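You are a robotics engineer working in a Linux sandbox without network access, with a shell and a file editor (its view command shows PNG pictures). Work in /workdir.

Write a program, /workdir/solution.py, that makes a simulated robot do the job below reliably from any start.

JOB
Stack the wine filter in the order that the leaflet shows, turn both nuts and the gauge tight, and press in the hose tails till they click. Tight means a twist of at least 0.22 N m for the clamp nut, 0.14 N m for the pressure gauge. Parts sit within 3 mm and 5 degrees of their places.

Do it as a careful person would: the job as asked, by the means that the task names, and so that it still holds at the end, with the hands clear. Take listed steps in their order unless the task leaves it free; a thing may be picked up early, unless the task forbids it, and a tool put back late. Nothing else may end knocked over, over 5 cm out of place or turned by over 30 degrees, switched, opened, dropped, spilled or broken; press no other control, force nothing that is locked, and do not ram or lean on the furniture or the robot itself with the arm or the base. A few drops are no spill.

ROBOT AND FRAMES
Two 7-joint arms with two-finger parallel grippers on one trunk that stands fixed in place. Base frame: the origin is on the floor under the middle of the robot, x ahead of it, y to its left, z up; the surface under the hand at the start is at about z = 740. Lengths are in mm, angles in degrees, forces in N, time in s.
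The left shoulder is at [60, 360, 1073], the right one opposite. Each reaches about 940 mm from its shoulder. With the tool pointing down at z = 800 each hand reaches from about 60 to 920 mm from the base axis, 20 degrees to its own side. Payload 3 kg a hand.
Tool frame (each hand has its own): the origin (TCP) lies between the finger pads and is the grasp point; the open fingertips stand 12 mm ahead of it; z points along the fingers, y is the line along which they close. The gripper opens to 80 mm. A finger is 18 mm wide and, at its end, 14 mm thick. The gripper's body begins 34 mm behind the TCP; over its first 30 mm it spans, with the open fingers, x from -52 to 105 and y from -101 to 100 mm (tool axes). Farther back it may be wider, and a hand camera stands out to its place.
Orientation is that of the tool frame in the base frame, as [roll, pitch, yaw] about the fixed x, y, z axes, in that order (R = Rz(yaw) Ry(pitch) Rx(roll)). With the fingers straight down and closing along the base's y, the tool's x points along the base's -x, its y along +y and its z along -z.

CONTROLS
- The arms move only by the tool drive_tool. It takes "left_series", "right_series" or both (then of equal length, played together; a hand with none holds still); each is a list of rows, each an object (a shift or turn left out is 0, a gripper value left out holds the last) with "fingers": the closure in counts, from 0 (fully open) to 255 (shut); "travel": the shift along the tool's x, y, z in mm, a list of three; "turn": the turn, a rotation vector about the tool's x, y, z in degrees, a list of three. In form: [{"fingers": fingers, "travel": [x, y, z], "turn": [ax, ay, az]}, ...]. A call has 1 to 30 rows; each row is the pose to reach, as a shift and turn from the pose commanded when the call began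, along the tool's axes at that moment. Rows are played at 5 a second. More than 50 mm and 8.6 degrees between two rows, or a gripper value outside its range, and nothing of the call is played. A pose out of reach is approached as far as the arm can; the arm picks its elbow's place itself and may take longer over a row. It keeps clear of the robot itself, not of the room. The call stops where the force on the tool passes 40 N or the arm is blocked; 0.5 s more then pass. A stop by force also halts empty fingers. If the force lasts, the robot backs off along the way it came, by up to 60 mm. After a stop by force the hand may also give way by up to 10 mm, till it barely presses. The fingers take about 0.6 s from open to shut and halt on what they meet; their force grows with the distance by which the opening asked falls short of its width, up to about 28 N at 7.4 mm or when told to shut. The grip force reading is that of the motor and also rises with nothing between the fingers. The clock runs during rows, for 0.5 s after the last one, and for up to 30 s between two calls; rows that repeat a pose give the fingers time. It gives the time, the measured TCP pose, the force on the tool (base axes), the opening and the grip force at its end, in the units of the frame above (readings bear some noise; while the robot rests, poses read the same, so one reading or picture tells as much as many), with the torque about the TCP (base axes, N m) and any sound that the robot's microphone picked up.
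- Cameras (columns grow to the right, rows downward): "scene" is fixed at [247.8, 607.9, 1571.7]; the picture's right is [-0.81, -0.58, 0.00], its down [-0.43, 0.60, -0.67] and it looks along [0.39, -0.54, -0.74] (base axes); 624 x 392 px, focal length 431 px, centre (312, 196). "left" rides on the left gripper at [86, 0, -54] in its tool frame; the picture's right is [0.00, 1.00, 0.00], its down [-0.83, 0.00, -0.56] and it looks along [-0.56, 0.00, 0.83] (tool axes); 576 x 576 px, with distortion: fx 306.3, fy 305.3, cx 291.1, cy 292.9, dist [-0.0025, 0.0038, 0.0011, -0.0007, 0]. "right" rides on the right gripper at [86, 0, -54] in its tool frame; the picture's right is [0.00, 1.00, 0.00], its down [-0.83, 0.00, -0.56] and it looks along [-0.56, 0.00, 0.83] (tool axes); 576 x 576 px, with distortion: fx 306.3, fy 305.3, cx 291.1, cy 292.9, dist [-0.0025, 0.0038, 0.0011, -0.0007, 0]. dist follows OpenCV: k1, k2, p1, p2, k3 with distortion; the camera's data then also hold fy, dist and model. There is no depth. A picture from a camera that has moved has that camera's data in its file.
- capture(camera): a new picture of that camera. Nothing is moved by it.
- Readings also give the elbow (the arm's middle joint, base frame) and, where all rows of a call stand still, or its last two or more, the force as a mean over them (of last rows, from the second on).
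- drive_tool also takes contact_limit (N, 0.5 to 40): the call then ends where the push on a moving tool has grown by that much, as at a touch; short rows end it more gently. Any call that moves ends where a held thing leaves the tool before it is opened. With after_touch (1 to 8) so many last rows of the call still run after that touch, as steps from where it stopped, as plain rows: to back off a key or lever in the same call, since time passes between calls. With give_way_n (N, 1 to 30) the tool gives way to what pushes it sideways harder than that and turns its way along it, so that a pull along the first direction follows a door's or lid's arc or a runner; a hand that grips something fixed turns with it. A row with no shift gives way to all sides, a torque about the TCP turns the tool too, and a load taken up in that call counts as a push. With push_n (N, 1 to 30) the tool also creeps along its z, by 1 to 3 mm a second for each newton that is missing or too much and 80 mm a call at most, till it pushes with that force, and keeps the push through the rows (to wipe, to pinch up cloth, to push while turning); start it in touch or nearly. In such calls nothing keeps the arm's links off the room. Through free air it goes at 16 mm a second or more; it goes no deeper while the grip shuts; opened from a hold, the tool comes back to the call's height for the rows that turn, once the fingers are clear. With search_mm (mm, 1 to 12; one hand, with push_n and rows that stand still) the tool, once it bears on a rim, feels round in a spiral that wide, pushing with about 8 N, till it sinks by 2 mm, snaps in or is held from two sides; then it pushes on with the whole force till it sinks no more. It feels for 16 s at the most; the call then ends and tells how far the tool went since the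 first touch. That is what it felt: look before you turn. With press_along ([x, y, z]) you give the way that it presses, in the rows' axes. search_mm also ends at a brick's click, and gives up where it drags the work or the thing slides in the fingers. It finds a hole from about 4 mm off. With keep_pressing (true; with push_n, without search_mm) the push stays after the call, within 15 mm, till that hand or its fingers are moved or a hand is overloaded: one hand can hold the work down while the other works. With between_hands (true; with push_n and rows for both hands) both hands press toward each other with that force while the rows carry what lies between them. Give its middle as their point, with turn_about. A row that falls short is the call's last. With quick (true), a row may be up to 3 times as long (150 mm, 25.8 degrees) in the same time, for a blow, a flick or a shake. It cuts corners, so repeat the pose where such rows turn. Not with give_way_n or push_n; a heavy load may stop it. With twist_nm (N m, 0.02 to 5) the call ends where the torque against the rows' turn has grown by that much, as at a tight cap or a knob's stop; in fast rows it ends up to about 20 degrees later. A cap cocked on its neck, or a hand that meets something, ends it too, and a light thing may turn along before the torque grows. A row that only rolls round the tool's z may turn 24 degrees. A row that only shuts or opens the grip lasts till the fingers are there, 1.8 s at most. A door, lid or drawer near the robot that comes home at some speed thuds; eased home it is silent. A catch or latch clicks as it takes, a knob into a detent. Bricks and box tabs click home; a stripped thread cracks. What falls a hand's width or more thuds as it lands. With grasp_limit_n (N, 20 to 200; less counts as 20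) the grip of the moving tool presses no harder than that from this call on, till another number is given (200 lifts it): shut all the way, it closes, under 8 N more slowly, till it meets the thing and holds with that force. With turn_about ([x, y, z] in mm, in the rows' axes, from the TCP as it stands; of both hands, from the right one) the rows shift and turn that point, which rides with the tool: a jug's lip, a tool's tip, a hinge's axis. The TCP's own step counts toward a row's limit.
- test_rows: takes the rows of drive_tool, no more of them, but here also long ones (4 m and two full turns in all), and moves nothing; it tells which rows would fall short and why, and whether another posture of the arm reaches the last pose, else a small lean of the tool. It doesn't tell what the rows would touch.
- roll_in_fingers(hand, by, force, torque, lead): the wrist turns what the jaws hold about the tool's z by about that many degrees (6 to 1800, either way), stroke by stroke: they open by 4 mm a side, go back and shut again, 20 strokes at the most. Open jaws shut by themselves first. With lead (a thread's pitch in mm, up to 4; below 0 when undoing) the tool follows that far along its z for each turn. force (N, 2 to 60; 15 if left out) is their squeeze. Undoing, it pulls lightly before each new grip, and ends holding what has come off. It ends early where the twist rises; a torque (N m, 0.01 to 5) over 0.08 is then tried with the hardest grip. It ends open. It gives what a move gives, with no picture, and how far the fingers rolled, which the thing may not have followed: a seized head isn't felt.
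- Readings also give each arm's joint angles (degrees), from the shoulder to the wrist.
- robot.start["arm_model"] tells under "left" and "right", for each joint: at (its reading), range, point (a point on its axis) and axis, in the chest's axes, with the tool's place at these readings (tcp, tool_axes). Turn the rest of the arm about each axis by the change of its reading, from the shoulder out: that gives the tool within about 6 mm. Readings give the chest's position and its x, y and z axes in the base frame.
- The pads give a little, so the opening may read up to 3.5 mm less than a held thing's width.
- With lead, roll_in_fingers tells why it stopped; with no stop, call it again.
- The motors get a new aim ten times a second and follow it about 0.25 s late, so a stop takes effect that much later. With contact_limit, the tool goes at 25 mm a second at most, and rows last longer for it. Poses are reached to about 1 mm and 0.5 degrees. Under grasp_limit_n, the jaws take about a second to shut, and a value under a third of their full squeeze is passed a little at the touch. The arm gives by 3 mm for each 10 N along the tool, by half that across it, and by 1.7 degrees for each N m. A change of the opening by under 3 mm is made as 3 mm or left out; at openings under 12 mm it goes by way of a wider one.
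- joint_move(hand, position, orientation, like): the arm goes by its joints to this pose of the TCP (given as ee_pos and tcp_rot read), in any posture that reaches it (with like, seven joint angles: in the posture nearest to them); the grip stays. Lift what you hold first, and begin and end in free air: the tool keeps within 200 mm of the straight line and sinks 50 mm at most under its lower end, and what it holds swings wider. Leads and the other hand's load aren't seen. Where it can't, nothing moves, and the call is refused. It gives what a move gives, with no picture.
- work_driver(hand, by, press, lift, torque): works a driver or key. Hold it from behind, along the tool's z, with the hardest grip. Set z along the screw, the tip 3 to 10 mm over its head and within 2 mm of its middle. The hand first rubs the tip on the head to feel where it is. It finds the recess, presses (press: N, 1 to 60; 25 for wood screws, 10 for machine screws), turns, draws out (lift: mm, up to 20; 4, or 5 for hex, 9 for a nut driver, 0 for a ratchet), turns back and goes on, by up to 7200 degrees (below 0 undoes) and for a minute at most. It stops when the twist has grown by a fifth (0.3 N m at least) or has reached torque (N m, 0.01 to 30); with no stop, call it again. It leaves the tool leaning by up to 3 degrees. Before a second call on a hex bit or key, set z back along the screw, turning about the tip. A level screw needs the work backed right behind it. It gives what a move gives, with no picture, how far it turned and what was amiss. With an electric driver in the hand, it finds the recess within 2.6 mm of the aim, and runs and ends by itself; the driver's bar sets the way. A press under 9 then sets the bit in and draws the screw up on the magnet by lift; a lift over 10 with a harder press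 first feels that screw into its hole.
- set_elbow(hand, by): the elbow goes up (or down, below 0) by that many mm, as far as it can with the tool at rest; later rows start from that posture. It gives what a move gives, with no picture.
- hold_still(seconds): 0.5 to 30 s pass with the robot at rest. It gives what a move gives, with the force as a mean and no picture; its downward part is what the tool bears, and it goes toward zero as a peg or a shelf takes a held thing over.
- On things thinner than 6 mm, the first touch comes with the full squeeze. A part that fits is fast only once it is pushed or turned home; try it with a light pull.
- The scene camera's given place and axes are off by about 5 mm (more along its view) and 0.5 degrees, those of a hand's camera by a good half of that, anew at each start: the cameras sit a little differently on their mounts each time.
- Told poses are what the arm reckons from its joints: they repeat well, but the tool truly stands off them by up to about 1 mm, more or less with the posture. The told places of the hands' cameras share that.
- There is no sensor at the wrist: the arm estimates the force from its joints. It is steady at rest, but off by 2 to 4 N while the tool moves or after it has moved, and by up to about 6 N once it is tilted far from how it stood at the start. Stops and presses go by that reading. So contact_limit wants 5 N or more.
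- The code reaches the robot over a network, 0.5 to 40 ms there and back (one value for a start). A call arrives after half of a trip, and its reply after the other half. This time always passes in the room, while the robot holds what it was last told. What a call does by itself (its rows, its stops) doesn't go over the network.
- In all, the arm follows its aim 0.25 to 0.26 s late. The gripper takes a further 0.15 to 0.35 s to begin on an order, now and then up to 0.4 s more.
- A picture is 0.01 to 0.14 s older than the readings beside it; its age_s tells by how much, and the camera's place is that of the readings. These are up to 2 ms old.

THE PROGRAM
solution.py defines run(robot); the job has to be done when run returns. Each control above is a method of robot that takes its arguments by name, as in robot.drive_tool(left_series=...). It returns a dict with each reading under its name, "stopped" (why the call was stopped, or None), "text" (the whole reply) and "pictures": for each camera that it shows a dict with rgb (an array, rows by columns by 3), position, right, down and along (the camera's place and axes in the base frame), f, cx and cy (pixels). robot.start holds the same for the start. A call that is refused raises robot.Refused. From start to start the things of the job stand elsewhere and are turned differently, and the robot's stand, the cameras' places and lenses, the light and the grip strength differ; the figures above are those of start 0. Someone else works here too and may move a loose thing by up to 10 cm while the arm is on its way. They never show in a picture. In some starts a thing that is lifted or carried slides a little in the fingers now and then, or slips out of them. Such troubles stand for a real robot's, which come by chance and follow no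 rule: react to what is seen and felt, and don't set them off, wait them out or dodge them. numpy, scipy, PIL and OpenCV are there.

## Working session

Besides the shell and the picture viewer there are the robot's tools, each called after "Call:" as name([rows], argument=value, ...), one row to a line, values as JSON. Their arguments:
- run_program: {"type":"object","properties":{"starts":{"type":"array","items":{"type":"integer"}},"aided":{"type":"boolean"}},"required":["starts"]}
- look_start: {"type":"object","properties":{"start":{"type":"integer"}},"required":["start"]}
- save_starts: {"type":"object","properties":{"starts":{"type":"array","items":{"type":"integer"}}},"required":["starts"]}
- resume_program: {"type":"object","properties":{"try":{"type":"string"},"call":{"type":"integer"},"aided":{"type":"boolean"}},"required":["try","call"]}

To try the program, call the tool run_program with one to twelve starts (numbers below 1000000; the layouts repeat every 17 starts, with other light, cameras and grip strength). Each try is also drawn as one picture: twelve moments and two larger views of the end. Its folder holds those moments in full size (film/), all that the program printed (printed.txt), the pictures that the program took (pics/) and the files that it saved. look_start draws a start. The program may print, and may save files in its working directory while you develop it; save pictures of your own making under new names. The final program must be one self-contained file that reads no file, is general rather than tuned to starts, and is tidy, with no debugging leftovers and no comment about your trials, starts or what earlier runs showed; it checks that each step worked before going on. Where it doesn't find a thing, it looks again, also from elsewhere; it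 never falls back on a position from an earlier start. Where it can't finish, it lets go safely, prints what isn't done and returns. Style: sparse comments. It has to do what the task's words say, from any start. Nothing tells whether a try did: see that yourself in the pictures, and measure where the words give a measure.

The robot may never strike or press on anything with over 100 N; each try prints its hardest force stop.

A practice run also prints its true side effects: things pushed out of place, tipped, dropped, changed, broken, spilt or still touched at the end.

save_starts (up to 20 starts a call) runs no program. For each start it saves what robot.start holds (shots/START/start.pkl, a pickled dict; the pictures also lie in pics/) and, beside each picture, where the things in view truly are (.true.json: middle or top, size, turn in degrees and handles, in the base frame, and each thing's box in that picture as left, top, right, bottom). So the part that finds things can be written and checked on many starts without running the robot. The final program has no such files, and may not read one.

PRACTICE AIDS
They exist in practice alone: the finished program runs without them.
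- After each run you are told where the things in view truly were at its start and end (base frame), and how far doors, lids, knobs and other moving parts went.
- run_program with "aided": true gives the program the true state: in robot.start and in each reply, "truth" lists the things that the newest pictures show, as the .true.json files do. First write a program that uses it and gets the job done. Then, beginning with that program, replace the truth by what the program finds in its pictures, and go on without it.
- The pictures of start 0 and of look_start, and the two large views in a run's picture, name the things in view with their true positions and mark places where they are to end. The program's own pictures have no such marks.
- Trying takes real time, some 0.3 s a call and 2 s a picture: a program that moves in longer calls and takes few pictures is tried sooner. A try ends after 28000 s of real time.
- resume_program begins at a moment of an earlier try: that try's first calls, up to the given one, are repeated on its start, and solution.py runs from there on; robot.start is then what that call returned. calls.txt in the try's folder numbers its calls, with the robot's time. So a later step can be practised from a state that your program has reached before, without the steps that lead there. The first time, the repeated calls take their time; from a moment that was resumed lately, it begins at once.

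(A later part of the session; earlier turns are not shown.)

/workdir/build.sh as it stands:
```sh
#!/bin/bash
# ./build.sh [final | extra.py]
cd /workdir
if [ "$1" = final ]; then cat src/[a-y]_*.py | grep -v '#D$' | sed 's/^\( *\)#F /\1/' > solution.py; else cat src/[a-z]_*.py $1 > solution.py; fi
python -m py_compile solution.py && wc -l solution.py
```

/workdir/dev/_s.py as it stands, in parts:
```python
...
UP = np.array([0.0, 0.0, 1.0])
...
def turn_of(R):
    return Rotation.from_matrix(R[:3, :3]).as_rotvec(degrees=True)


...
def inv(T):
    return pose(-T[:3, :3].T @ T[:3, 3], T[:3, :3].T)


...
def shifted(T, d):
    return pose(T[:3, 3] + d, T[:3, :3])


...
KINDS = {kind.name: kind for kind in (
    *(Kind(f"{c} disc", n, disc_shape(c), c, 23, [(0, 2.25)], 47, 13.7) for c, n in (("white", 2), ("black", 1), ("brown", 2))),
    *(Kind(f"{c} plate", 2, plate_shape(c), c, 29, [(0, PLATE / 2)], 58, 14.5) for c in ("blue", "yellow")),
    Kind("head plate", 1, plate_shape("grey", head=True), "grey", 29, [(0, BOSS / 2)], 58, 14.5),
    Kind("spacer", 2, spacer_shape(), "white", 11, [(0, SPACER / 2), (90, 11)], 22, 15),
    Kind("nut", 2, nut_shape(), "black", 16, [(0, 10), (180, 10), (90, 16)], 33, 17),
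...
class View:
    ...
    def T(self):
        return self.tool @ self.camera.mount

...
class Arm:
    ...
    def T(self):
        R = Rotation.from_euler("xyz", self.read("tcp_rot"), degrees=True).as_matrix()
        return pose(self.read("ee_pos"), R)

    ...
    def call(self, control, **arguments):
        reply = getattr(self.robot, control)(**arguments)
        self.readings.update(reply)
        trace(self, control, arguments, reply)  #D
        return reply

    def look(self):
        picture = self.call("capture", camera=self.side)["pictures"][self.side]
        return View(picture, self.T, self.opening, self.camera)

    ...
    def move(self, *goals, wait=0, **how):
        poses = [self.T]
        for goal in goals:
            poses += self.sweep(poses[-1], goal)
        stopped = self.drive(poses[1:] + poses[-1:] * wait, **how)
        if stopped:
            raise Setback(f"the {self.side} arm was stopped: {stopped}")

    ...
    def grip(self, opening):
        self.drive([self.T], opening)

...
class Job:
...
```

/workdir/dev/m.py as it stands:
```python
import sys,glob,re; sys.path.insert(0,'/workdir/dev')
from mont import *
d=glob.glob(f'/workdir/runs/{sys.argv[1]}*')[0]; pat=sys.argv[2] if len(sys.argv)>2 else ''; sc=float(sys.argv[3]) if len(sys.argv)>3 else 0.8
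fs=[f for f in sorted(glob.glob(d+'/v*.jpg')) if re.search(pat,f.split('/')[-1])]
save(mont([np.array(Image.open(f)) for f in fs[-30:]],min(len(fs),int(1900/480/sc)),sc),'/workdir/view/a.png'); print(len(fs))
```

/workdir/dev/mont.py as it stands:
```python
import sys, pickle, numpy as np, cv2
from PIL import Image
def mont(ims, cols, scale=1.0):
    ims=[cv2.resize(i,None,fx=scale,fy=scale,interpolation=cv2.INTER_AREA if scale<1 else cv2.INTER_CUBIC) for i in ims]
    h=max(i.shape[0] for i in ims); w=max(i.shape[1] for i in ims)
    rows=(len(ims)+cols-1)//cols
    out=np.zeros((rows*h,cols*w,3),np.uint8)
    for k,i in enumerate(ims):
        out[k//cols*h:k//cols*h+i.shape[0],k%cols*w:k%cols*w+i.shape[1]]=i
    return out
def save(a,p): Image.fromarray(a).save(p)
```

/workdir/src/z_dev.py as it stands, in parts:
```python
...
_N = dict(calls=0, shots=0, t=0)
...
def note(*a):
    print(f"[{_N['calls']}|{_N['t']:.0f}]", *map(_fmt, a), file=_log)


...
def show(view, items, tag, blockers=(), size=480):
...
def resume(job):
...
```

```bash
cd /workdir && cut -c1-700 runs/014_start0/log.txt; python dev/m.py 014 '' 0.75
```

```text
[300|437]     . r drive 1  {'contact_limit': 6} [662.9  16.2 887.1]y30.1l[-0.06  0.31] F [ 0.1 -0.5  0.1] [0.11 0.24 0.19] w 33.10 28.10 q [-23  56  14] stopped in row 1 (right hand): the force on the tool changed by as much as was asked; the commanded pose now lies on the row's line, as far along as the tool got 
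[300|437] down [ 0.02 -0.25  8.59] [0.12 0.18 0.07]
[302|467]     . r roll_ 1  {'by': 360, 'lead': 1.25, 'torque': 0.3, 'force': 15} [662.4  16.  885.8]y29.9l[0.01 0.58] F [-0.7 -0.8  0. ] [0.02 0.09 0.14] w 51.10 0.10 q [-15  54  10]  {'fingers rolled': 360.0, 'strokes': 4}
[302|467] time: 466.8
left_ee_pos: [400.2, 520.2, 1061.6]
left_tcp_rot: [179.9, 0.0, -179.9]
left_contact_force: [-1.1, 3.1, 1.0]
left_mean force: [-1.12, 3.1, 1.05]
left_torque: [-0.27, -0.08, -0.02]
left_gripper_width: 65.5
left_finger_force: 0.1
left_joint angles: [-140.8, 55.3, 125.0, 146.3, -43.7, 77.7, 11.7]
left_elbow: [-78.0, 560.3, 1291.8]
right_ee_pos: [662.4, 16.0, 885.8]
right_tcp_rot: [179.7, -0.5, -150.1]
right_contact_force: [-0.7, -0.8, 0.0]
right_mean force: [-0.73, -0.6, 0.05]
right_torque: [0.02, 0.09, 0.14]
right_gripper_width: 51.1
right_finger_force: 0.1
right_joint angles: [16.9, 
[302|467] rolled [-0.48 -0.45  7.29] [ 0.2   0.46 -0.13]
[304|497]     . r roll_ 1  {'by': 360, 'lead': 1.25, 'torque': 0.3, 'force': 15} [662.2  16.4 884.5]y29.8l[0.07 1.08] F [-0.6  0.4 -0.9] [0.01 0.11 0.15] w 51.10 0.00 q [-11  54   8]  {'fingers rolled': 360.0, 'strokes': 4}
[304|497] time: 497.3
left_ee_pos: [400.1, 520.3, 1061.6]
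left_tcp_rot: [179.9, 0.0, -179.9]
left_contact_force: [1.0, 1.1, -0.2]
left_mean force: [0.93, 1.12, -0.17]
left_torque: [0.02, 0.1, 0.13]
left_gripper_width: 65.5
left_finger_force: 0.1
left_joint angles: [-140.7, 55.3, 125.0, 146.3, -43.7, 77.7, 11.7]
left_elbow: [-78.0, 560.3, 1291.8]
right_ee_pos: [662.2, 16.4, 884.5]
right_tcp_rot: [179.4, -0.9, -150.2]
right_contact_force: [-0.6, 0.4, -0.9]
right_mean force: [-0.55, 0.26, -0.81]
right_torque: [0.01, 0.11, 0.15]
right_gripper_width: 51.1
right_finger_force: 0.0
right_joint angles: [20.3, 41
[304|497] rolled [-0.68 -0.05  5.99] [ 0.26  0.95 -0.24]
[306|528]     . r roll_ 1  {'by': 360, 'lead': 1.25, 'torque': 0.3, 'force': 15} [662.2  16.3 884.1]y30.0l[0.54 1.47] F [-0.5  0.3  0.8] [-0.02  0.15  0.05] w 51.10 0.00 q [-9 54  6]  {'fingers rolled': 360.0, 'strokes': 4}
[306|528] time: 527.6
left_ee_pos: [400.2, 520.2, 1061.6]
left_tcp_rot: [179.9, 0.0, -179.9]
left_contact_force: [-0.2, 1.8, 1.3]
left_mean force: [-0.19, 1.83, 1.32]
left_torque: [-0.12, 0.01, -0.08]
left_gripper_width: 65.5
left_finger_force: 0.1
left_joint angles: [-140.7, 55.3, 125.0, 146.3, -43.7, 77.7, 11.7]
left_elbow: [-78.0, 560.3, 1291.8]
right_ee_pos: [662.2, 16.3, 884.1]
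right_tcp_rot: [178.8, -1.0, -150.0]
right_contact_force: [-0.5, 0.3, 0.8]
right_mean force: [-0.56, 0.37, 0.71]
right_torque: [-0.02, 0.15, 0.05]
right_gripper_width: 51.1
right_finger_force: 0.0
right_joint angles: [21.8, 
[306|528] rolled [-0.68 -0.15  5.59] [ 0.72  1.34 -0.04]
[308|557]     . r roll_ 1  {'by': 360, 'lead': 1.25, 'torque': 0.3, 'force': 15} [662.3  16.3 883.6]y29.6l[1.18 1.36] F [-0.7  0.3 -0.1] [0.   0.18 0.07] w 50.70 0.10 q [-7 53  6]  {'fingers rolled': 360.0, 'strokes': 4}
[308|557] time: 557.0
left_ee_pos: [400.2, 520.3, 1061.6]
left_tcp_rot: [179.9, 0.0, -179.9]
left_contact_force: [-0.6, 2.3, 2.0]
left_mean force: [-0.62, 2.33, 1.99]
left_torque: [-0.25, -0.14, 0.06]
left_gripper_width: 65.5
left_finger_force: 0.0
left_joint angles: [-140.7, 55.4, 125.0, 146.3, -43.8, 77.8, 11.8]
left_elbow: [-77.9, 560.2, 1291.0]
right_ee_pos: [662.3, 16.3, 883.6]
right_tcp_rot: [178.3, -0.6, -150.4]
right_contact_force: [-0.7, 0.3, -0.1]
right_mean force: [-0.92, 0.27, 0.05]
right_torque: [0.0, 0.18, 0.07]
right_gripper_width: 50.7
right_finger_force: 0.1
right_joint angles: [22.5, 4
[308|557] rolled [-0.58 -0.15  5.09] [ 1.36  1.24 -0.44]
5
```

View /workdir/view/a.png

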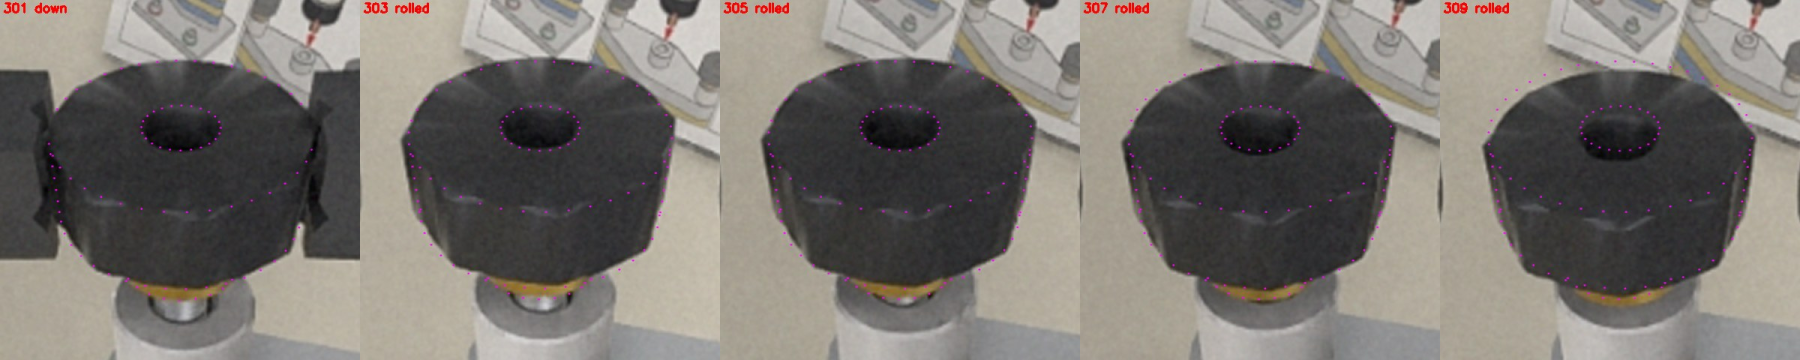

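```bash
cd /workdir && cat > dev/x1.py <<'E'


def run(robot):
    J = Job(robot); resume(J); m = J.more; arm = J.right; tool = m['tool']; held = m['held']; kind = KINDS['nut']; _N['calls'] = 309
    def st(tag): note(tag, arm.T[:3, 3] - tool[:3, 3], turn_of(arm.T @ inv(tool)))
    def pic(tag):
        v = arm.look(); show(v, [(kind.shape, v.tool @ held)], tag)
    def tail(r): return [l for l in r["text"].split("\n") if not l.startswith(("left_", "right_", "chest"))]
    arm.move(shifted(tool, 3 * UP), wait=2)
    r = arm.call("roll_in_fingers", hand="right", by=1800, lead=1.25, torque=0.3, force=15); note(tail(r)); st("rolled"); pic("rolled")
    arm.move(tool, wait=2)
    arm.grip(0)
    for i in range(45):
        r = arm.call("drive_tool", right_series=[{"turn": [0, 0, 3 if i < 15 else 6]}] * 2); note(tail(r))
    pic("end")
E
./build.sh dev/x1.py
```

```text
1344 solution.py
```

Call:
resume_program(try="014_start0", call=309)

```text
start 0: the program ran to its end; ended at 663 s after 51 calls; force stops 0; side effects: filter nut0 is still touched; picture: runs/015_start0/film.png
truly, at the start (base frame, mm): white filter disc middle [601.0, -385.0, 759.0], turned -90.0 degrees; blue filter plate middle [548.0, 311.0, 747.0], turned 15.0 degrees; white filter disc middle [664.0, -350.0, 759.0], turned -90.0 degrees; yellow filter plate middle [762.0, 24.0, 747.0], turned -90.0 degrees; black filter disc middle [601.0, -455.0, 759.0], turned -90.0 degrees; blue filter plate middle [542.0, 131.0, 747.0], turned 38.0 degrees; brown filter disc middle [601.0, -315.0, 759.0], turned -90.0 degrees; yellow filter plate middle [731.0, 376.0, 747.0], turned -104.0 degrees; brown filter disc middle [664.0, -420.0, 759.0], turned -90.0 degrees; head plate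 middle [796.0, -181.0, 753.0], turned -95.0 degrees; spacer middle [742.0, -420.0, 753.0], turned -162.0 degrees; spacer middle [854.0, -355.0, 748.0], turned 146.0 degrees; clamp nut middle [616.0, -611.0, 750.0], turned 69.0 degrees; clamp nut middle [508.0, -421.0, 750.0], turned -66.0 degrees; pressure gauge middle [746.0, -517.0, 760.0], turned 180.0 degrees; red hose tail middle [520.0, -287.0, 751.0], turned 16.0 degrees
truly, at the end (base frame, mm): blue filter plate middle [663.0, -50.0, 809.0], turned -90.0 degrees; yellow filter plate middle [663.0, -49.0, 824.0], turned -90.0 degrees; blue filter plate middle [664.0, -50.0, 779.0], turned 90.0 degrees; yellow filter plate middle [664.0, -50.0, 794.0], turned -90.0 degrees; head plate middle [663.0, -49.0, 845.0], turned -90.0 degrees; spacer middle [663.0, 15.0, 854.0], turned -174.0 degrees; spacer middle [663.0, -114.0, 854.0], turned -137.0 degrees; clamp nut middle [663.0, 16.0, 872.0], turned 20.0 degrees; clamp nut middle [508.0, -421.0, 750.0], turned -66.0 degrees; pressure gauge middle [746.0, -517.0, 760.0], turned 180.0 degrees; red hose tail middle [520.0, -287.0, 751.0], turned 16.0 degrees; filter base middle [641.0, -49.0, 809.0], turned -90.0 degrees; leaflet middle [973.0, -17.0, 873.0], turned -98.0 degrees
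```

```bash
cd /workdir && grep -v "\['time: [0-9.]*'\]$" runs/015_start0/log.txt | cut -c1-330; python dev/m.py 015 '' 0.75
```

```text
[310|558]     . r drive 3   [662.3  16.3 880.9]y30.4l[-0.12  0.4 ] F [-0.6 -0.2  0.8] [0.   0.21 0.14] w 50.70 0.10 q [-9 53  6]  
[311|620]     . r roll_ 1  {'by': 1800, 'lead': 1.25, 'torque': 0.3, 'force': 15} [662.   16.4 876.5]y50.9l[-0.34  0.53] F [ 0.  -0.3 -0.1] [0.14 0.19 0.08] w 49.50 0.10 q [-11  53 -13] the twist at the wrist rose to the torque asked for {'fingers rolled': 740.0, 'strokes': 7}
[311|620] ['time: 620.3', 'fingers rolled: 740.0', 'strokes: 7', 'stopped: the twist at the wrist rose to the torque asked for']
[311|620] rolled [-0.88 -0.05 -2.01] [-0.03  0.5  20.87]
[313|622]     . r drive 5   [662.8  16.3 878.4]y30.2l[-0.24  0.21] F [0.3 0.4 0.6] [0.04 0.21 0.11] w 49.50 0.10 q [-8 53  6]  
[314|624]     . r drive 1 255  [662.6  16.7 878.4]y30.2l[-0.15  0.26] F [0.4 0.9 0.9] [0.01 0.11 0.17] w 33.10 28.00 q [-8 53  6]  
[315|624]     . r drive 2   [662.6  16.6 878.3]y27.5l[-0.14  0.27] F [ 0.2 -0.3  0.8] [0.04 0.16 0.34] w 32.80 27.30 q [-8 53  9]  
[315|624] ['time: 624.5', "right joints allow a turn about the tool's z of: [130.0, -240.0]"]
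[316|626]     . r drive 2   [662.6  16.6 878.3]y24.6l[-0.12  0.27] F [ 0.3 -1.2  0.3] [0.33 0.27 0.16] w 32.80 26.70 q [-7 53 11]  
[316|626] ['time: 625.5', "right joints allow a turn about the tool's z of: [130.0, -240.0]"]
[317|626]     . r drive 2   [662.7  16.6 878.2]y21.6l[-0.11  0.28] F [-0.4 -1.9  0.9] [0.26 0.19 0.28] w 32.40 26.70 q [-7 53 14]  
[317|626] ['time: 626.4', "right joints allow a turn about the tool's z of: [130.0, -240.0]"]
[318|627]     . r drive 2   [662.7  16.5 878.2]y18.9l[-0.1   0.28] F [-0.2  0.   0.6] [-0.21  0.1   0.55] w 32.40 26.40 q [-6 52 16]  
[318|627] ['time: 627.3', "right joints allow a turn about the tool's z of: [120.0, -250.0]"]
[319|628]     . r drive 2   [662.7  16.5 878.2]y16.3l[0.04 0.22] F [0.7 0.  0.6] [-0.03  0.14  0.53] w 32.40 26.40 q [-6 52 19]  
[319|628] ['time: 628.3', "right joints allow a turn about the tool's z of: [120.0, -250.0]"]
[320|629]     . r drive 2   [662.7  16.5 878.2]y13.1l[0.05 0.22] F [-0.1 -1.5  0.8] [0.4  0.13 0.46] w 32.40 25.90 q [-5 52 22]  
[320|629] ['time: 629.2', "right joints allow a turn about the tool's z of: [120.0, -250.0]"]
[321|630]     . r drive 2   [662.7  16.4 878.2]y10.3l[ 0. -0.] F [0.6 1.  0.3] [-0.16  0.12  0.7 ] w 32.40 26.70 q [-5 52 24]  
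[321|630] ['time: 630.1', "right joints allow a turn about the tool's z of: [110.0, -260.0]"]
[322|631]     . r drive 2   [662.6  16.4 878.2]y7.2l[0.1  0.01] F [0.5 1.7 0.6] [-0.37  0.01  0.65] w 32.40 26.20 q [-4 52 27]  
[322|631] ['time: 631.2', "right joints allow a turn about the tool's z of: [110.0, -260.0]"]
[323|632]     . r drive 2   [662.5  16.4 878.2]y4.0l[-0.01  0.1 ] F [-2.4 -1.4  0.7] [0.16 0.   0.5 ] w 32.80 26.30 q [-4 52 30]  
[323|632] ['time: 632.1', "right joints allow a turn about the tool's z of: [110.0, -260.0]"]
[324|633]     . r drive 2   [662.8  16.4 878.2]y0.7l[-0.1  0.4] F [-1.6 -1.2  1.2] [ 0.42 -0.13  0.4 ] w 33.10 27.70 q [-4 53 33]  
[324|633] ['time: 633.1', "right joints allow a turn about the tool's z of: [110.0, -260.0]"]
[325|634]     . r drive 2   [662.8  16.3 878.2]y-2.0l[-0.29  0.21] F [-1.1 -1.6  0.9] [0.04 0.09 0.33] w 33.10 28.30 q [-3 52 36]  
[325|634] ['time: 634.0', "right joints allow a turn about the tool's z of: [100.0, -270.0]"]
[326|635]     . r drive 2   [662.8  16.3 878.2]y-5.3l[-0.17  0.32] F [-0.4 -0.9  1.4] [-0.12  0.16  0.35] w 33.10 28.00 q [-3 52 39]  
[326|635] ['time: 634.9', "right joints allow a turn about the tool's z of: [100.0, -270.0]"]
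[327|636]     . r drive 2   [662.8  16.2 878.2]y-8.0l[-0.16  0.32] F [-1.8 -0.6  1.2] [-0.04  0.18  0.26] w 33.10 27.70 q [-2 52 41]  
[327|636] ['time: 635.9', "right joints allow a turn about the tool's z of: [100.0, -270.0]"]
[328|637]     . r drive 2   [662.9  16.2 878.2]y-11.4l[-0.04  0.31] F [0.3 1.7 0.1] [-0.13  0.11  0.32] w 33.10 27.90 q [-2 52 44]  
[328|637] ['time: 636.8', "right joints allow a turn about the tool's z of: [90.0, -280.0]"]
[329|638]     . r drive 2   [662.6  16.2 878.2]y-14.5l[-0.27  0.17] F [-0.8 -0.7  1.2] [-0.09  0.13  0.28] w 32.80 27.10 q [-1 52 47]  
[329|638] ['time: 637.8', "right joints allow a turn about the tool's z of: [90.0, -280.0]"]
[330|639]     . r drive 2   [662.8  16.1 878.2]y-20.5l[-0.12  0.26] F [1.3 1.7 0.4] [0.14 0.   0.38] w 32.40 26.40 q [ 0 52 53]  
[330|639] ['time: 638.7', "right joints allow a turn about the tool's z of: [80.0, -290.0]"]
[331|640]     . r drive 2   [662.8  15.9 878.2]y-26.0l[-0.    0.22] F [1.5 0.2 0.2] [0.14 0.06 0.64] w 32.80 26.50 q [ 0 52 58]  
[331|640] ['time: 639.6', "right joints allow a turn about the tool's z of: [80.0, -290.0]"]
[332|640]     . r drive 2   [662.9  15.8 878.2]y-32.0l[0.02 0.22] F [ 2.3  0.7 -0.3] [-0.07  0.34  0.58] w 33.10 28.10 q [ 1 52 63]  
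[332|640] ['time: 640.5', "right joints allow a turn about the tool's z of: [70.0, -300.0]"]
[333|642]     . r drive 2   [662.6  15.9 878.2]y-38.4l[-0.22  0.05] F [ 3.2 -1.   0. ] [-0.04  0.41  0.43] w 33.10 27.80 q [ 2 52 69]  
[333|642] ['time: 641.5', "right joints allow a turn about the tool's z of: [70.0, -300.0]"]
[334|642]     . r drive 2   [662.6  15.8 878.2]y-44.3l[-0.21  0.21] F [ 2.6 -0.7  0.1] [0.22 0.12 0.25] w 33.10 27.60 q [ 3 52 75]  
[334|642] ['time: 642.4', "right joints allow a turn about the tool's z of: [60.0, -310.0]"]
[335|643]     . r drive 2   [663.3  15.  878.1]y-50.7l[-0.19  0.23] F [ 0.6 -4.  -0.9] [ 0.45 -0.18  0.18] w 32.40 26.30 q [ 4 52 80]  
[335|643] ['time: 643.4', "right joints allow a turn about the tool's z of: [50.0, -320.0]"]
[336|644]     . r drive 2   [662.4  15.9 878.3]y-55.8l[-0.22  0.33] F [-4.2 -5.  -0.7] [ 0.25 -0.14  0.45] w 32.40 26.30 q [ 5 53 85]  
[336|644] ['time: 644.3', "right joints allow a turn about the tool's z of: [50.0, -320.0]"]
[337|645]     . r drive 2   [662.6  15.2 878.2]y-62.0l[-0.23  0.44] F [-2.7 -4.3 -0.5] [0.   0.43 0.32] w 33.10 28.60 q [ 6 53 91]  
[337|645] ['time: 645.2', "right joints allow a turn about the tool's z of: [40.0, -330.0]"]
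[338|646]     . r drive 2   [662.3  15.9 878.2]y-68.1l[-0.15  0.37] F [-2.3 -3.7 -0.1] [ 0.2  -0.01  0.33] w 33.10 27.70 q [ 7 53 96]  
[338|646] ['time: 646.1', "right joints allow a turn about the tool's z of: [40.0, -330.0]"]
[339|647]     . r drive 2   [662.3  15.6 878.2]y-74.4l[-0.59  0.25] F [-0.9 -3.6  0.5] [-0.05  0.47  0.16] w 33.10 27.80 q [  7  53 102]  
[339|647] ['time: 647.1', "right joints allow a turn about the tool's z of: [30.0, -340.0]"]
[340|648]     . r drive 2   [662.1  16.2 878.1]y-80.6l[-0.44  0.23] F [-4.1 -3.   1.3] [0.16 0.02 0.18] w 32.40 26.70 q [  8  53 108]  
[340|648] ['time: 648.0', "right joints allow a turn about the tool's z of: [20.0, -350.0]"]
[341|649]     . r drive 2   [662.1  15.4 878.2]y-85.6l[-0.42  0.27] F [-2.9 -4.1  1.2] [-0.03  0.54  0.51] w 32.40 27.00 q [  9  53 113]  
[341|649] ['time: 649.0', "right joints allow a turn about the tool's z of: [20.0, -350.0]"]
[342|650]     . r drive 2   [662.   16.7 878.2]y-91.8l[-0.29  0.31] F [-2.3 -0.8  0.6] [0.   0.36 0.5 ] w 32.80 27.80 q [ 10  53 118]  
[342|650] ['time: 649.9', "right joints allow a turn about the tool's z of: [10.0, -360.0]"]
[343|651]     . r drive 2   [662.   16.3 878.1]y-98.3l[-0.24  0.44] F [-2.1 -1.1  0.2] [0.05 0.31 0.34] w 33.10 27.60 q [ 22  55 118]  
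[343|651] ['time: 650.8', "right joints allow a turn about the tool's z of: [10.0, -360.0]"]
[344|652]     . r drive 2   [661.8  16.  878.1]y-104.1l[-0.17  0.56] F [-3.2 -2.7 -0.3] [0.18 0.06 0.2 ] w 33.10 28.30 q [ 34  59 118]  
[344|652] ['time: 651.8', "right joints allow a turn about the tool's z of: [0.0, -360.0]"]
[345|653]     . r drive 2   [661.8  16.1 878. ]y-110.6l[-0.21  0.29] F [-6.9 -4.7 -0.2] [0.16 0.11 0.14] w 32.80 27.10 q [ 48  64 118]  
[345|653] ['time: 652.7', "right joints allow a turn about the tool's z of: [0.0, -360.0]"]
[346|654]     . r drive 2   [661.5  15.6 878.2]y-116.0l[-0.05  0.58] F [-7.5 -7.   0.1] [0.22 0.11 0.42] w 32.40 26.50 q [ 68  76 118]  
[346|654] ['time: 653.6', "right joints allow a turn about the tool's z of: [0.0, -360.0]"]
[347|654]     . r drive 2   [661.9  15.5 878.2]y-118.5l[-0.11  0.63] F [-6.9 -5.8  1. ] [0.2  0.36 0.28] w 32.80 26.80 q [ 83  87 118]  {'right hand out of reach, approached as far as the arm can': 'row 1 (row 1: joint 7 at its end (1 is at the shoulder); short by 0.0 mm and 4.0 degrees)'}
[347|654] ['time: 654.4', 'right hand out of reach, approached as far as the arm can: row 1 (row 1: joint 7 at its end (1 is at the shoulder); short by 0.0 mm and 4.0 degrees)', "right joints allow a turn about the tool's z of: [0.0, -330.0]"]
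[348|655]     . r drive 2   [662.   15.6 878.1]y-118.9l[-0.04  0.14] F [-3.2 -4.1  0.2] [0.15 0.25 0.36] w 32.80 26.30 q [ 90  91 118]  {'right hand out of reach, approached as far as the arm can': 'row 1 (row 1: joint 7 at its end (1 is at the shoulder); short by 0.0 mm and 6.0 degrees)'}
[348|655] ['time: 655.2', 'right hand out of reach, approached as far as the arm can: row 1 (row 1: joint 7 at its end (1 is at the shoulder); short by 0.0 mm and 6.0 degrees)', "right joints allow a turn about the tool's z of: [0.0, -320.0]"]
[349|656]     . r drive 2   [662.   15.6 878. ]y-119.0l[-0.17  0.1 ] F [-3.2 -3.8  0.2] [-0.11  0.    0.4 ] w 32.80 26.90 q [ 90  91 118]  {'right hand out of reach, approached as far as the arm can': 'row 1 (row 1: joint 7 at its end (1 is at the shoulder); short by 0.0 mm and 6.0 degrees)'}
[349|656] ['time: 655.9', 'right hand out of reach, approached as far as the arm can: row 1 (row 1: joint 7 at its end (1 is at the shoulder); short by 0.0 mm and 6.0 degrees)', "right joints allow a turn about the tool's z of: [0.0, -320.0]"]
[350|657]     . r drive 2   [662.   15.6 878. ]y-119.1l[-0.17  0.1 ] F [-5.1 -3.5  0.1] [-0.17  0.07  0.38] w 32.80 27.10 q [ 90  91 118]  {'right hand out of reach, approached as far as the arm can': 'row 1 (row 1: joint 7 at its end (1 is at the shoulder); short by 0.0 mm and 6.0 degrees)'}
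[350|657] ['time: 656.6', 'right hand out of reach, approached as far as the arm can: row 1 (row 1: joint 7 at its end (1 is at the shoulder); short by 0.0 mm and 6.0 degrees)', "right joints allow a turn about the tool's z of: [0.0, -320.0]"]
[351|657]     . r drive 2   [662.   15.6 877.9]y-119.1l[-0.22  0.01] F [-2.3 -4.3  0.3] [0.25 0.46 0.29] w 32.80 26.90 q [ 90  91 118]  {'right hand out of reach, approached as far as the arm can': 'row 1 (row 1: joint 7 at its end (1 is at the shoulder); short by 0.0 mm and 6.0 degrees)'}
[351|657] ['time: 657.4', 'right hand out of reach, approached as far as the arm can: row 1 (row 1: joint 7 at its end (1 is at the shoulder); short by 0.0 mm and 6.0 degrees)', "right joints allow a turn about the tool's z of: [0.0, -320.0]"]
[352|658]     . r drive 2   [662.   15.6 877.9]y-119.1l[-0.22  0.01] F [-4.5 -3.3  0. ] [-0.23 -0.08  0.37] w 32.80 26.80 q [ 90  91 118]  {'right hand out of reach, approached as far as the arm can': 'row 1 (row 1: joint 7 at its end (1 is at the shoulder); short by 0.0 mm and 6.0 degrees)'}
[352|658] ['time: 658.1', 'right hand out of reach, approached as far as the arm can: row 1 (row 1: joint 7 at its end (1 is at the shoulder); short by 0.0 mm and 6.0 degrees)', "right joints allow a turn about the tool's z of: [0.0, -320.0]"]
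[353|659]     . r drive 2   [662.   15.6 877.9]y-119.1l[-0.22  0.01] F [-4.2 -4.1  0.1] [0.17 0.45 0.33] w 32.80 26.70 q [ 90  91 118]  {'right hand out of reach, approached as far as the arm can': 'row 1 (row 1: joint 7 at its end (1 is at the shoulder); short by 0.0 mm and 6.0 degrees)'}
[353|659] ['time: 658.8', 'right hand out of reach, approached as far as the arm can: row 1 (row 1: joint 7 at its end (1 is at the shoulder); short by 0.0 mm and 6.0 degrees)', "right joints allow a turn about the tool's z of: [0.0, -320.0]"]
[354|660]     . r drive 2   [662.1  15.7 877.9]y-119.1l[-0.22  0.01] F [-2.2 -4.   0.1] [-0.04  0.01  0.29] w 32.80 26.60 q [ 90  91 118]  {'right hand out of reach, approached as far as the arm can': 'row 1 (row 1: joint 7 at its end (1 is at the shoulder); short by 0.0 mm and 6.0 degrees)'}
[354|660] ['time: 659.6', 'right hand out of reach, approached as far as the arm can: row 1 (row 1: joint 7 at its end (1 is at the shoulder); short by 0.0 mm and 6.0 degrees)', "right joints allow a turn about the tool's z of: [0.0, -320.0]"]
[355|660]     . r drive 2   [662.1  15.7 877.9]y-119.1l[-0.22  0.01] F [-5.2 -3.2  0.1] [-0.21  0.02  0.4 ] w 32.80 26.50 q [ 90  91 118]  {'right hand out of reach, approached as far as the arm can': 'row 1 (row 1: joint 7 at its end (1 is at the shoulder); short by 0.0 mm and 6.0 degrees)'}
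[355|660] ['time: 660.3', 'right hand out of reach, approached as far as the arm can: row 1 (row 1: joint 7 at its end (1 is at the shoulder); short by 0.0 mm and 6.0 degrees)', "right joints allow a turn about the tool's z of: [0.0, -320.0]"]
[356|661]     . r drive 2   [662.1  15.7 877.9]y-119.1l[-0.22  0.01] F [-2.3 -4.3  0. ] [0.26 0.46 0.29] w 32.80 27.10 q [ 90  91 118]  {'right hand out of reach, approached as far as the arm can': 'row 1 (row 1: joint 7 at its end (1 is at the shoulder); short by 0.0 mm and 6.0 degrees)'}
[356|661] ['time: 661.0', 'right hand out of reach, approached as far as the arm can: row 1 (row 1: joint 7 at its end (1 is at the shoulder); short by 0.0 mm and 6.0 degrees)', "right joints allow a turn about the tool's z of: [0.0, -320.0]"]
[357|662]     . r drive 2   [662.1  15.7 877.9]y-119.1l[-0.22  0.01] F [-3.6 -3.   0. ] [-0.24 -0.1   0.37] w 32.80 26.90 q [ 90  91 118]  {'right hand out of reach, approached as far as the arm can': 'row 1 (row 1: joint 7 at its end (1 is at the shoulder); short by 0.0 mm and 6.0 degrees)'}
[357|662] ['time: 661.8', 'right hand out of reach, approached as far as the arm can: row 1 (row 1: joint 7 at its end (1 is at the shoulder); short by 0.0 mm and 6.0 degrees)', "right joints allow a turn about the tool's z of: [0.0, -320.0]"]
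[358|662]     . r drive 2   [662.1  15.8 877.9]y-119.1l[-0.22  0.01] F [-4.2 -3.4  0.1] [0.09 0.38 0.34] w 32.80 26.70 q [ 90  91 118]  {'right hand out of reach, approached as far as the arm can': 'row 1 (row 1: joint 7 at its end (1 is at the shoulder); short by 0.0 mm and 6.0 degrees)'}
[358|662] ['time: 662.5', 'right hand out of reach, approached as far as the arm can: row 1 (row 1: joint 7 at its end (1 is at the shoulder); short by 0.0 mm and 6.0 degrees)', "right joints allow a turn about the tool's z of: [0.0, -320.0]"]
[359|663]     . r drive 2   [662.1  15.8 877.9]y-119.1l[-0.22  0.01] F [-1.6 -3.9  0. ] [0.05 0.1  0.29] w 32.80 26.70 q [ 90  91 118]  {'right hand out of reach, approached as far as the arm can': 'row 1 (row 1: joint 7 at its end (1 is at the shoulder); short by 0.0 mm and 6.0 degrees)'}
[359|663] ['time: 663.2', 'right hand out of reach, approached as far as the arm can: row 1 (row 1: joint 7 at its end (1 is at the shoulder); short by 0.0 mm and 6.0 degrees)', "right joints allow a turn about the tool's z of: [0.0, -320.0]"]
2
```

```bash
cd /workdir && cat > dev/x1.py <<'E'


def run(robot):
    J = Job(robot); resume(J); m = J.more; arm = J.right; tool = m['tool']; held = m['held']; kind = KINDS['nut']; _N['calls'] = 310
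    def tail(r): return [l for l in r["text"].split("\n") if not l.startswith(("left_", "right_", "chest", "time", "truth"))]
    def nut():
        r = arm.call("capture", camera="right")
        note("   NUT", [(t['centre'], t['yaw'], t['foot_top_z']) for t in r['truth'] if 'nut' in t['name'] and t['centre'][2] > 800])
    nut()
    for tq, by in ((0.3, 600), (0.05, 300), (0.1, 200), (0.15, 200), (0.2, 200), (0.25, 200), (0.3, 200), (0.3, 200), (0.35, 200), (0.4, 200), (0.4, 200), (0.5, 200), (0.6, 200), (0.8, 200), (1.2, 200)):
        arm.move(shifted(tool, 0.5 * UP), wait=2)
        r = arm.call("roll_in_fingers", hand="right", by=by, lead=1.25, torque=tq, force=15); nut()
E
./build.sh dev/x1.py
```

```text
1341 solution.py
```

Call:
resume_program(try="015_start0", call=310, aided=true)

```text
start 0: the program ran to its end; ended at 954 s after 46 calls; force stops 0; side effects: none; picture: runs/016_start0/film.png
truly, at the start (base frame, mm): white filter disc middle [601.0, -385.0, 759.0], turned -90.0 degrees; blue filter plate middle [548.0, 311.0, 747.0], turned 15.0 degrees; white filter disc middle [664.0, -350.0, 759.0], turned -90.0 degrees; yellow filter plate middle [762.0, 24.0, 747.0], turned -90.0 degrees; black filter disc middle [601.0, -455.0, 759.0], turned -90.0 degrees; blue filter plate middle [542.0, 131.0, 747.0], turned 38.0 degrees; brown filter disc middle [601.0, -315.0, 759.0], turned -90.0 degrees; yellow filter plate middle [731.0, 376.0, 747.0], turned -104.0 degrees; brown filter disc middle [664.0, -420.0, 759.0], turned -90.0 degrees; head plate middle [796.0, -181.0, 753.0], turned -95.0 degrees; spacer middle [742.0, -420.0, 753.0], turned -162.0 degrees; spacer middle [854.0, -355.0, 748.0], turned 146.0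 degrees; clamp nut middle [616.0, -611.0, 750.0], turned 69.0 degrees; clamp nut middle [508.0, -421.0, 750.0], turned -66.0 degrees; pressure gauge middle [746.0, -517.0, 760.0], turned 180.0 degrees; red hose tail middle [520.0, -287.0, 751.0], turned 16.0 degrees
truly, at the end (base frame, mm): blue filter plate middle [662.0, -46.0, 809.0], turned -90.0 degrees; yellow filter plate middle [662.0, -45.0, 824.0], turned -90.0 degrees; blue filter plate middle [663.0, -46.0, 779.0], turned 90.0 degrees; yellow filter plate middle [662.0, -46.0, 794.0], turned -90.0 degrees; head plate middle [662.0, -46.0, 845.0], turned -89.0 degrees; spacer middle [661.0, 18.0, 854.0], turned -174.0 degrees; spacer middle [663.0, -110.0, 854.0], turned -137.0 degrees; clamp nut middle [661.0, 19.0, 872.0], turned 20.0 degrees; clamp nut middle [508.0, -421.0, 750.0], turned -66.0 degrees; red hose tail middle [520.0, -287.0, 751.0], turned 16.0 degrees; filter base middle [640.0, -46.0, 809.0], turned -89.0 degrees; leaflet middle [973.0, -17.0, 873.0], turned -98.0 degrees
```

```bash
cd /workdir && grep -v "r drive" runs/016_start0/log.txt | sed -e 's/F \[.*\] w/ w/' | cut -c1-330
```

```text
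[311|0]    NUT [([663.0, 15.0, 874.0], 75.0, [864.0, 884.0])]
[313|602]     . r roll_ 1  {'by': 600, 'lead': 1.25, 'torque': 0.3, 'force': 15} [661.4  16.9 876.2]y-30.6l[-0.93  0.2 ]  w 50.70 0.00 q [ 0 53 63]  {'fingers rolled': 600.0, 'strokes': 5, 'truth': [{'name': 'blue filter plate', 'centre': [663.0, -50.0, 809.0], 'size': [154.0, 58.0, 15.0], 'yaw': -90.0, 'tilt': 0, 'foot_top_z': 
[314|602]    NUT [([663.0, 15.0, 872.0], -166.0, [862.0, 882.0])]
[316|620]     . r roll_ 1  {'by': 300, 'lead': 1.25, 'torque': 0.05, 'force': 15} [662.8  16.8 880. ]y51.5l[0.15 0.52]  w 50.70 0.00 q [-11  53 -14] the twist at the wrist rose to the torque asked for {'fingers rolled': 39.0, 'strokes': 2, 'truth': [{'name': 'blue filter plate', 'centre': [663.0, -50.0, 809.0], 'size': [154.0, 5
[317|620]    NUT [([663.0, 15.0, 872.0], 156.0, [862.0, 882.0])]
[319|638]     . r roll_ 1  {'by': 200, 'lead': 1.25, 'torque': 0.1, 'force': 15} [662.1  16.4 879.1]y-69.4l[-0.06 -0.13]  w 51.50 0.00 q [ 7 52 98] the twist at the wrist rose to the torque asked for {'fingers rolled': 82.0, 'strokes': 3, 'truth': [{'name': 'blue filter plate', 'centre': [663.0, -50.0, 809.0], 'size': [154.0, 58
[320|638]    NUT [([663.0, 15.0, 872.0], 66.0, [862.0, 882.0])]
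[322|654]     . r roll_ 1  {'by': 200, 'lead': 1.25, 'torque': 0.15, 'force': 15} [662.6  16.9 879. ]y26.6l[-0.4   0.13]  w 51.50 0.10 q [-8 53 10] the twist at the wrist rose to the torque asked for {'fingers rolled': 2.0, 'strokes': 2, 'truth': [{'name': 'blue filter plate', 'centre': [663.0, -50.0, 809.0], 'size': [154.0, 58.
[323|654]    NUT [([663.0, 15.0, 872.0], 61.0, [862.0, 882.0])]
[325|668]     . r roll_ 1  {'by': 200, 'lead': 1.25, 'torque': 0.2, 'force': 15} [662.7  16.8 878.9]y20.2l[-0.39  0.18]  w 51.50 0.10 q [-7 53 16] the twist at the wrist rose to the torque asked for {'fingers rolled': 2.0, 'strokes': 2, 'truth': [{'name': 'blue filter plate', 'centre': [663.0, -50.0, 809.0], 'size': [154.0, 58.0
[326|668]    NUT [([663.0, 15.0, 872.0], 52.0, [862.0, 882.0])]
[328|683]     . r roll_ 1  {'by': 200, 'lead': 1.25, 'torque': 0.25, 'force': 15} [662.9  16.8 879. ]y20.0l[-0.2   0.25]  w 50.70 0.10 q [-6 53 16] the twist at the wrist rose to the torque asked for {'fingers rolled': 2.0, 'strokes': 2, 'truth': [{'name': 'blue filter plate', 'centre': [663.0, -50.0, 809.0], 'size': [154.0, 58.
[329|683]    NUT [([663.0, 15.0, 872.0], 37.0, [862.0, 882.0])]
[331|697]     . r roll_ 1  {'by': 200, 'lead': 1.25, 'torque': 0.3, 'force': 15} [662.5  16.8 879.1]y20.5l[-0.11  0.28]  w 51.50 0.00 q [-6 53 15] the twist at the wrist rose to the torque asked for {'fingers rolled': 1.0, 'strokes': 2, 'truth': [{'name': 'blue filter plate', 'centre': [663.0, -50.0, 809.0], 'size': [154.0, 58.0
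[332|697]    NUT [([663.0, 15.0, 872.0], 35.0, [862.0, 882.0])]
[334|725]     . r roll_ 1  {'by': 200, 'lead': 1.25, 'torque': 0.3, 'force': 15} [662.1  16.4 879.6]y-76.6l[0.1  0.02]  w 51.10 0.00 q [  8  52 104] the twist at the wrist rose to the torque asked for {'fingers rolled': 82.0, 'strokes': 4, 'truth': [{'name': 'blue filter plate', 'centre': [663.0, -50.0, 809.0], 'size': [154.0, 5
[335|725]    NUT [([663.0, 16.0, 872.0], 31.0, [862.0, 882.0])]
[337|774]     . r roll_ 1  {'by': 200, 'lead': 1.25, 'torque': 0.35, 'force': 15} [661.7  17.  879.7]y65.9l[-0.22 -0.01]  w 51.90 0.00 q [-13  53 -26] the twist at the wrist rose to the torque asked for {'fingers rolled': 124.0, 'strokes': 6, 'truth': [{'name': 'blue filter plate', 'centre': [663.0, -49.0, 809.0], 'size': [154.0
[338|774]    NUT [([662.0, 16.0, 872.0], 28.0, [862.0, 882.0])]
[340|815]     . r roll_ 1  {'by': 200, 'lead': 1.25, 'torque': 0.4, 'force': 15} [661.9  17.2 879.8]y69.2l[ 0.09 -0.04]  w 51.50 0.10 q [-14  53 -30] the twist at the wrist rose to the torque asked for {'fingers rolled': 135.0, 'strokes': 5, 'truth': [{'name': 'blue filter plate', 'centre': [663.0, -49.0, 809.0], 'size': [154.0,
[341|815]    NUT [([662.0, 16.0, 872.0], 25.0, [862.0, 882.0])]
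[343|847]     . r roll_ 1  {'by': 200, 'lead': 1.25, 'torque': 0.4, 'force': 15} [659.2  17.4 879.5]y11.2l[-0.22  0.06]  w 51.90 0.00 q [-5 52 24]  {'fingers rolled': 200.0, 'strokes': 5, 'truth': [{'name': 'blue filter plate', 'centre': [662.0, -48.0, 809.0], 'size': [154.0, 58.0, 15.0], 'yaw': -89.0, 'tilt': 0, 'foot_top_z': [
[344|847]    NUT [([662.0, 17.0, 872.0], 24.0, [862.0, 882.0])]
[346|878]     . r roll_ 1  {'by': 200, 'lead': 1.25, 'torque': 0.5, 'force': 15} [660.7  17.6 880.7]y78.5l[-0.02 -0.1 ]  w 51.10 0.00 q [-15  53 -38] the twist at the wrist rose to the torque asked for {'fingers rolled': 120.0, 'strokes': 4, 'truth': [{'name': 'blue filter plate', 'centre': [662.0, -48.0, 809.0], 'size': [154.0,
[347|878]    NUT [([661.0, 18.0, 872.0], 23.0, [862.0, 882.0])]
[349|909]     . r roll_ 1  {'by': 200, 'lead': 1.25, 'torque': 0.6, 'force': 15} [660.7  18.8 880.3]y79.0l[ 0.18 -0.14]  w 51.10 0.00 q [-15  53 -39] the twist at the wrist rose to the torque asked for {'fingers rolled': 120.0, 'strokes': 4, 'truth': [{'name': 'blue filter plate', 'centre': [662.0, -47.0, 809.0], 'size': [154.0,
[350|909]    NUT [([661.0, 18.0, 872.0], 22.0, [862.0, 882.0])]
[352|932]     . r roll_ 1  {'by': 200, 'lead': 1.25, 'torque': 0.8, 'force': 15} [660.7  17.9 881.3]y10.9l[0.14 0.33]  w 51.10 0.10 q [-4 52 24]  {'fingers rolled': 200.0, 'strokes': 3, 'truth': [{'name': 'blue filter plate', 'centre': [662.0, -47.0, 809.0], 'size': [154.0, 58.0, 15.0], 'yaw': -89.0, 'tilt': 0, 'foot_top_z': [80
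[353|932]    NUT [([661.0, 19.0, 872.0], 21.0, [862.0, 882.0])]
[355|954]     . r roll_ 1  {'by': 200, 'lead': 1.25, 'torque': 1.2, 'force': 15} [659.1  21.1 880.7]y10.7l[-0.65  0.18]  w 51.10 0.00 q [-5 53 25]  {'fingers rolled': 200.0, 'strokes': 3, 'truth': [{'name': 'blue filter plate', 'centre': [662.0, -46.0, 809.0], 'size': [154.0, 58.0, 15.0], 'yaw': -90.0, 'tilt': 0, 'foot_top_z': [
[356|954]    NUT [([661.0, 19.0, 872.0], 20.0, [862.0, 882.0])]
```

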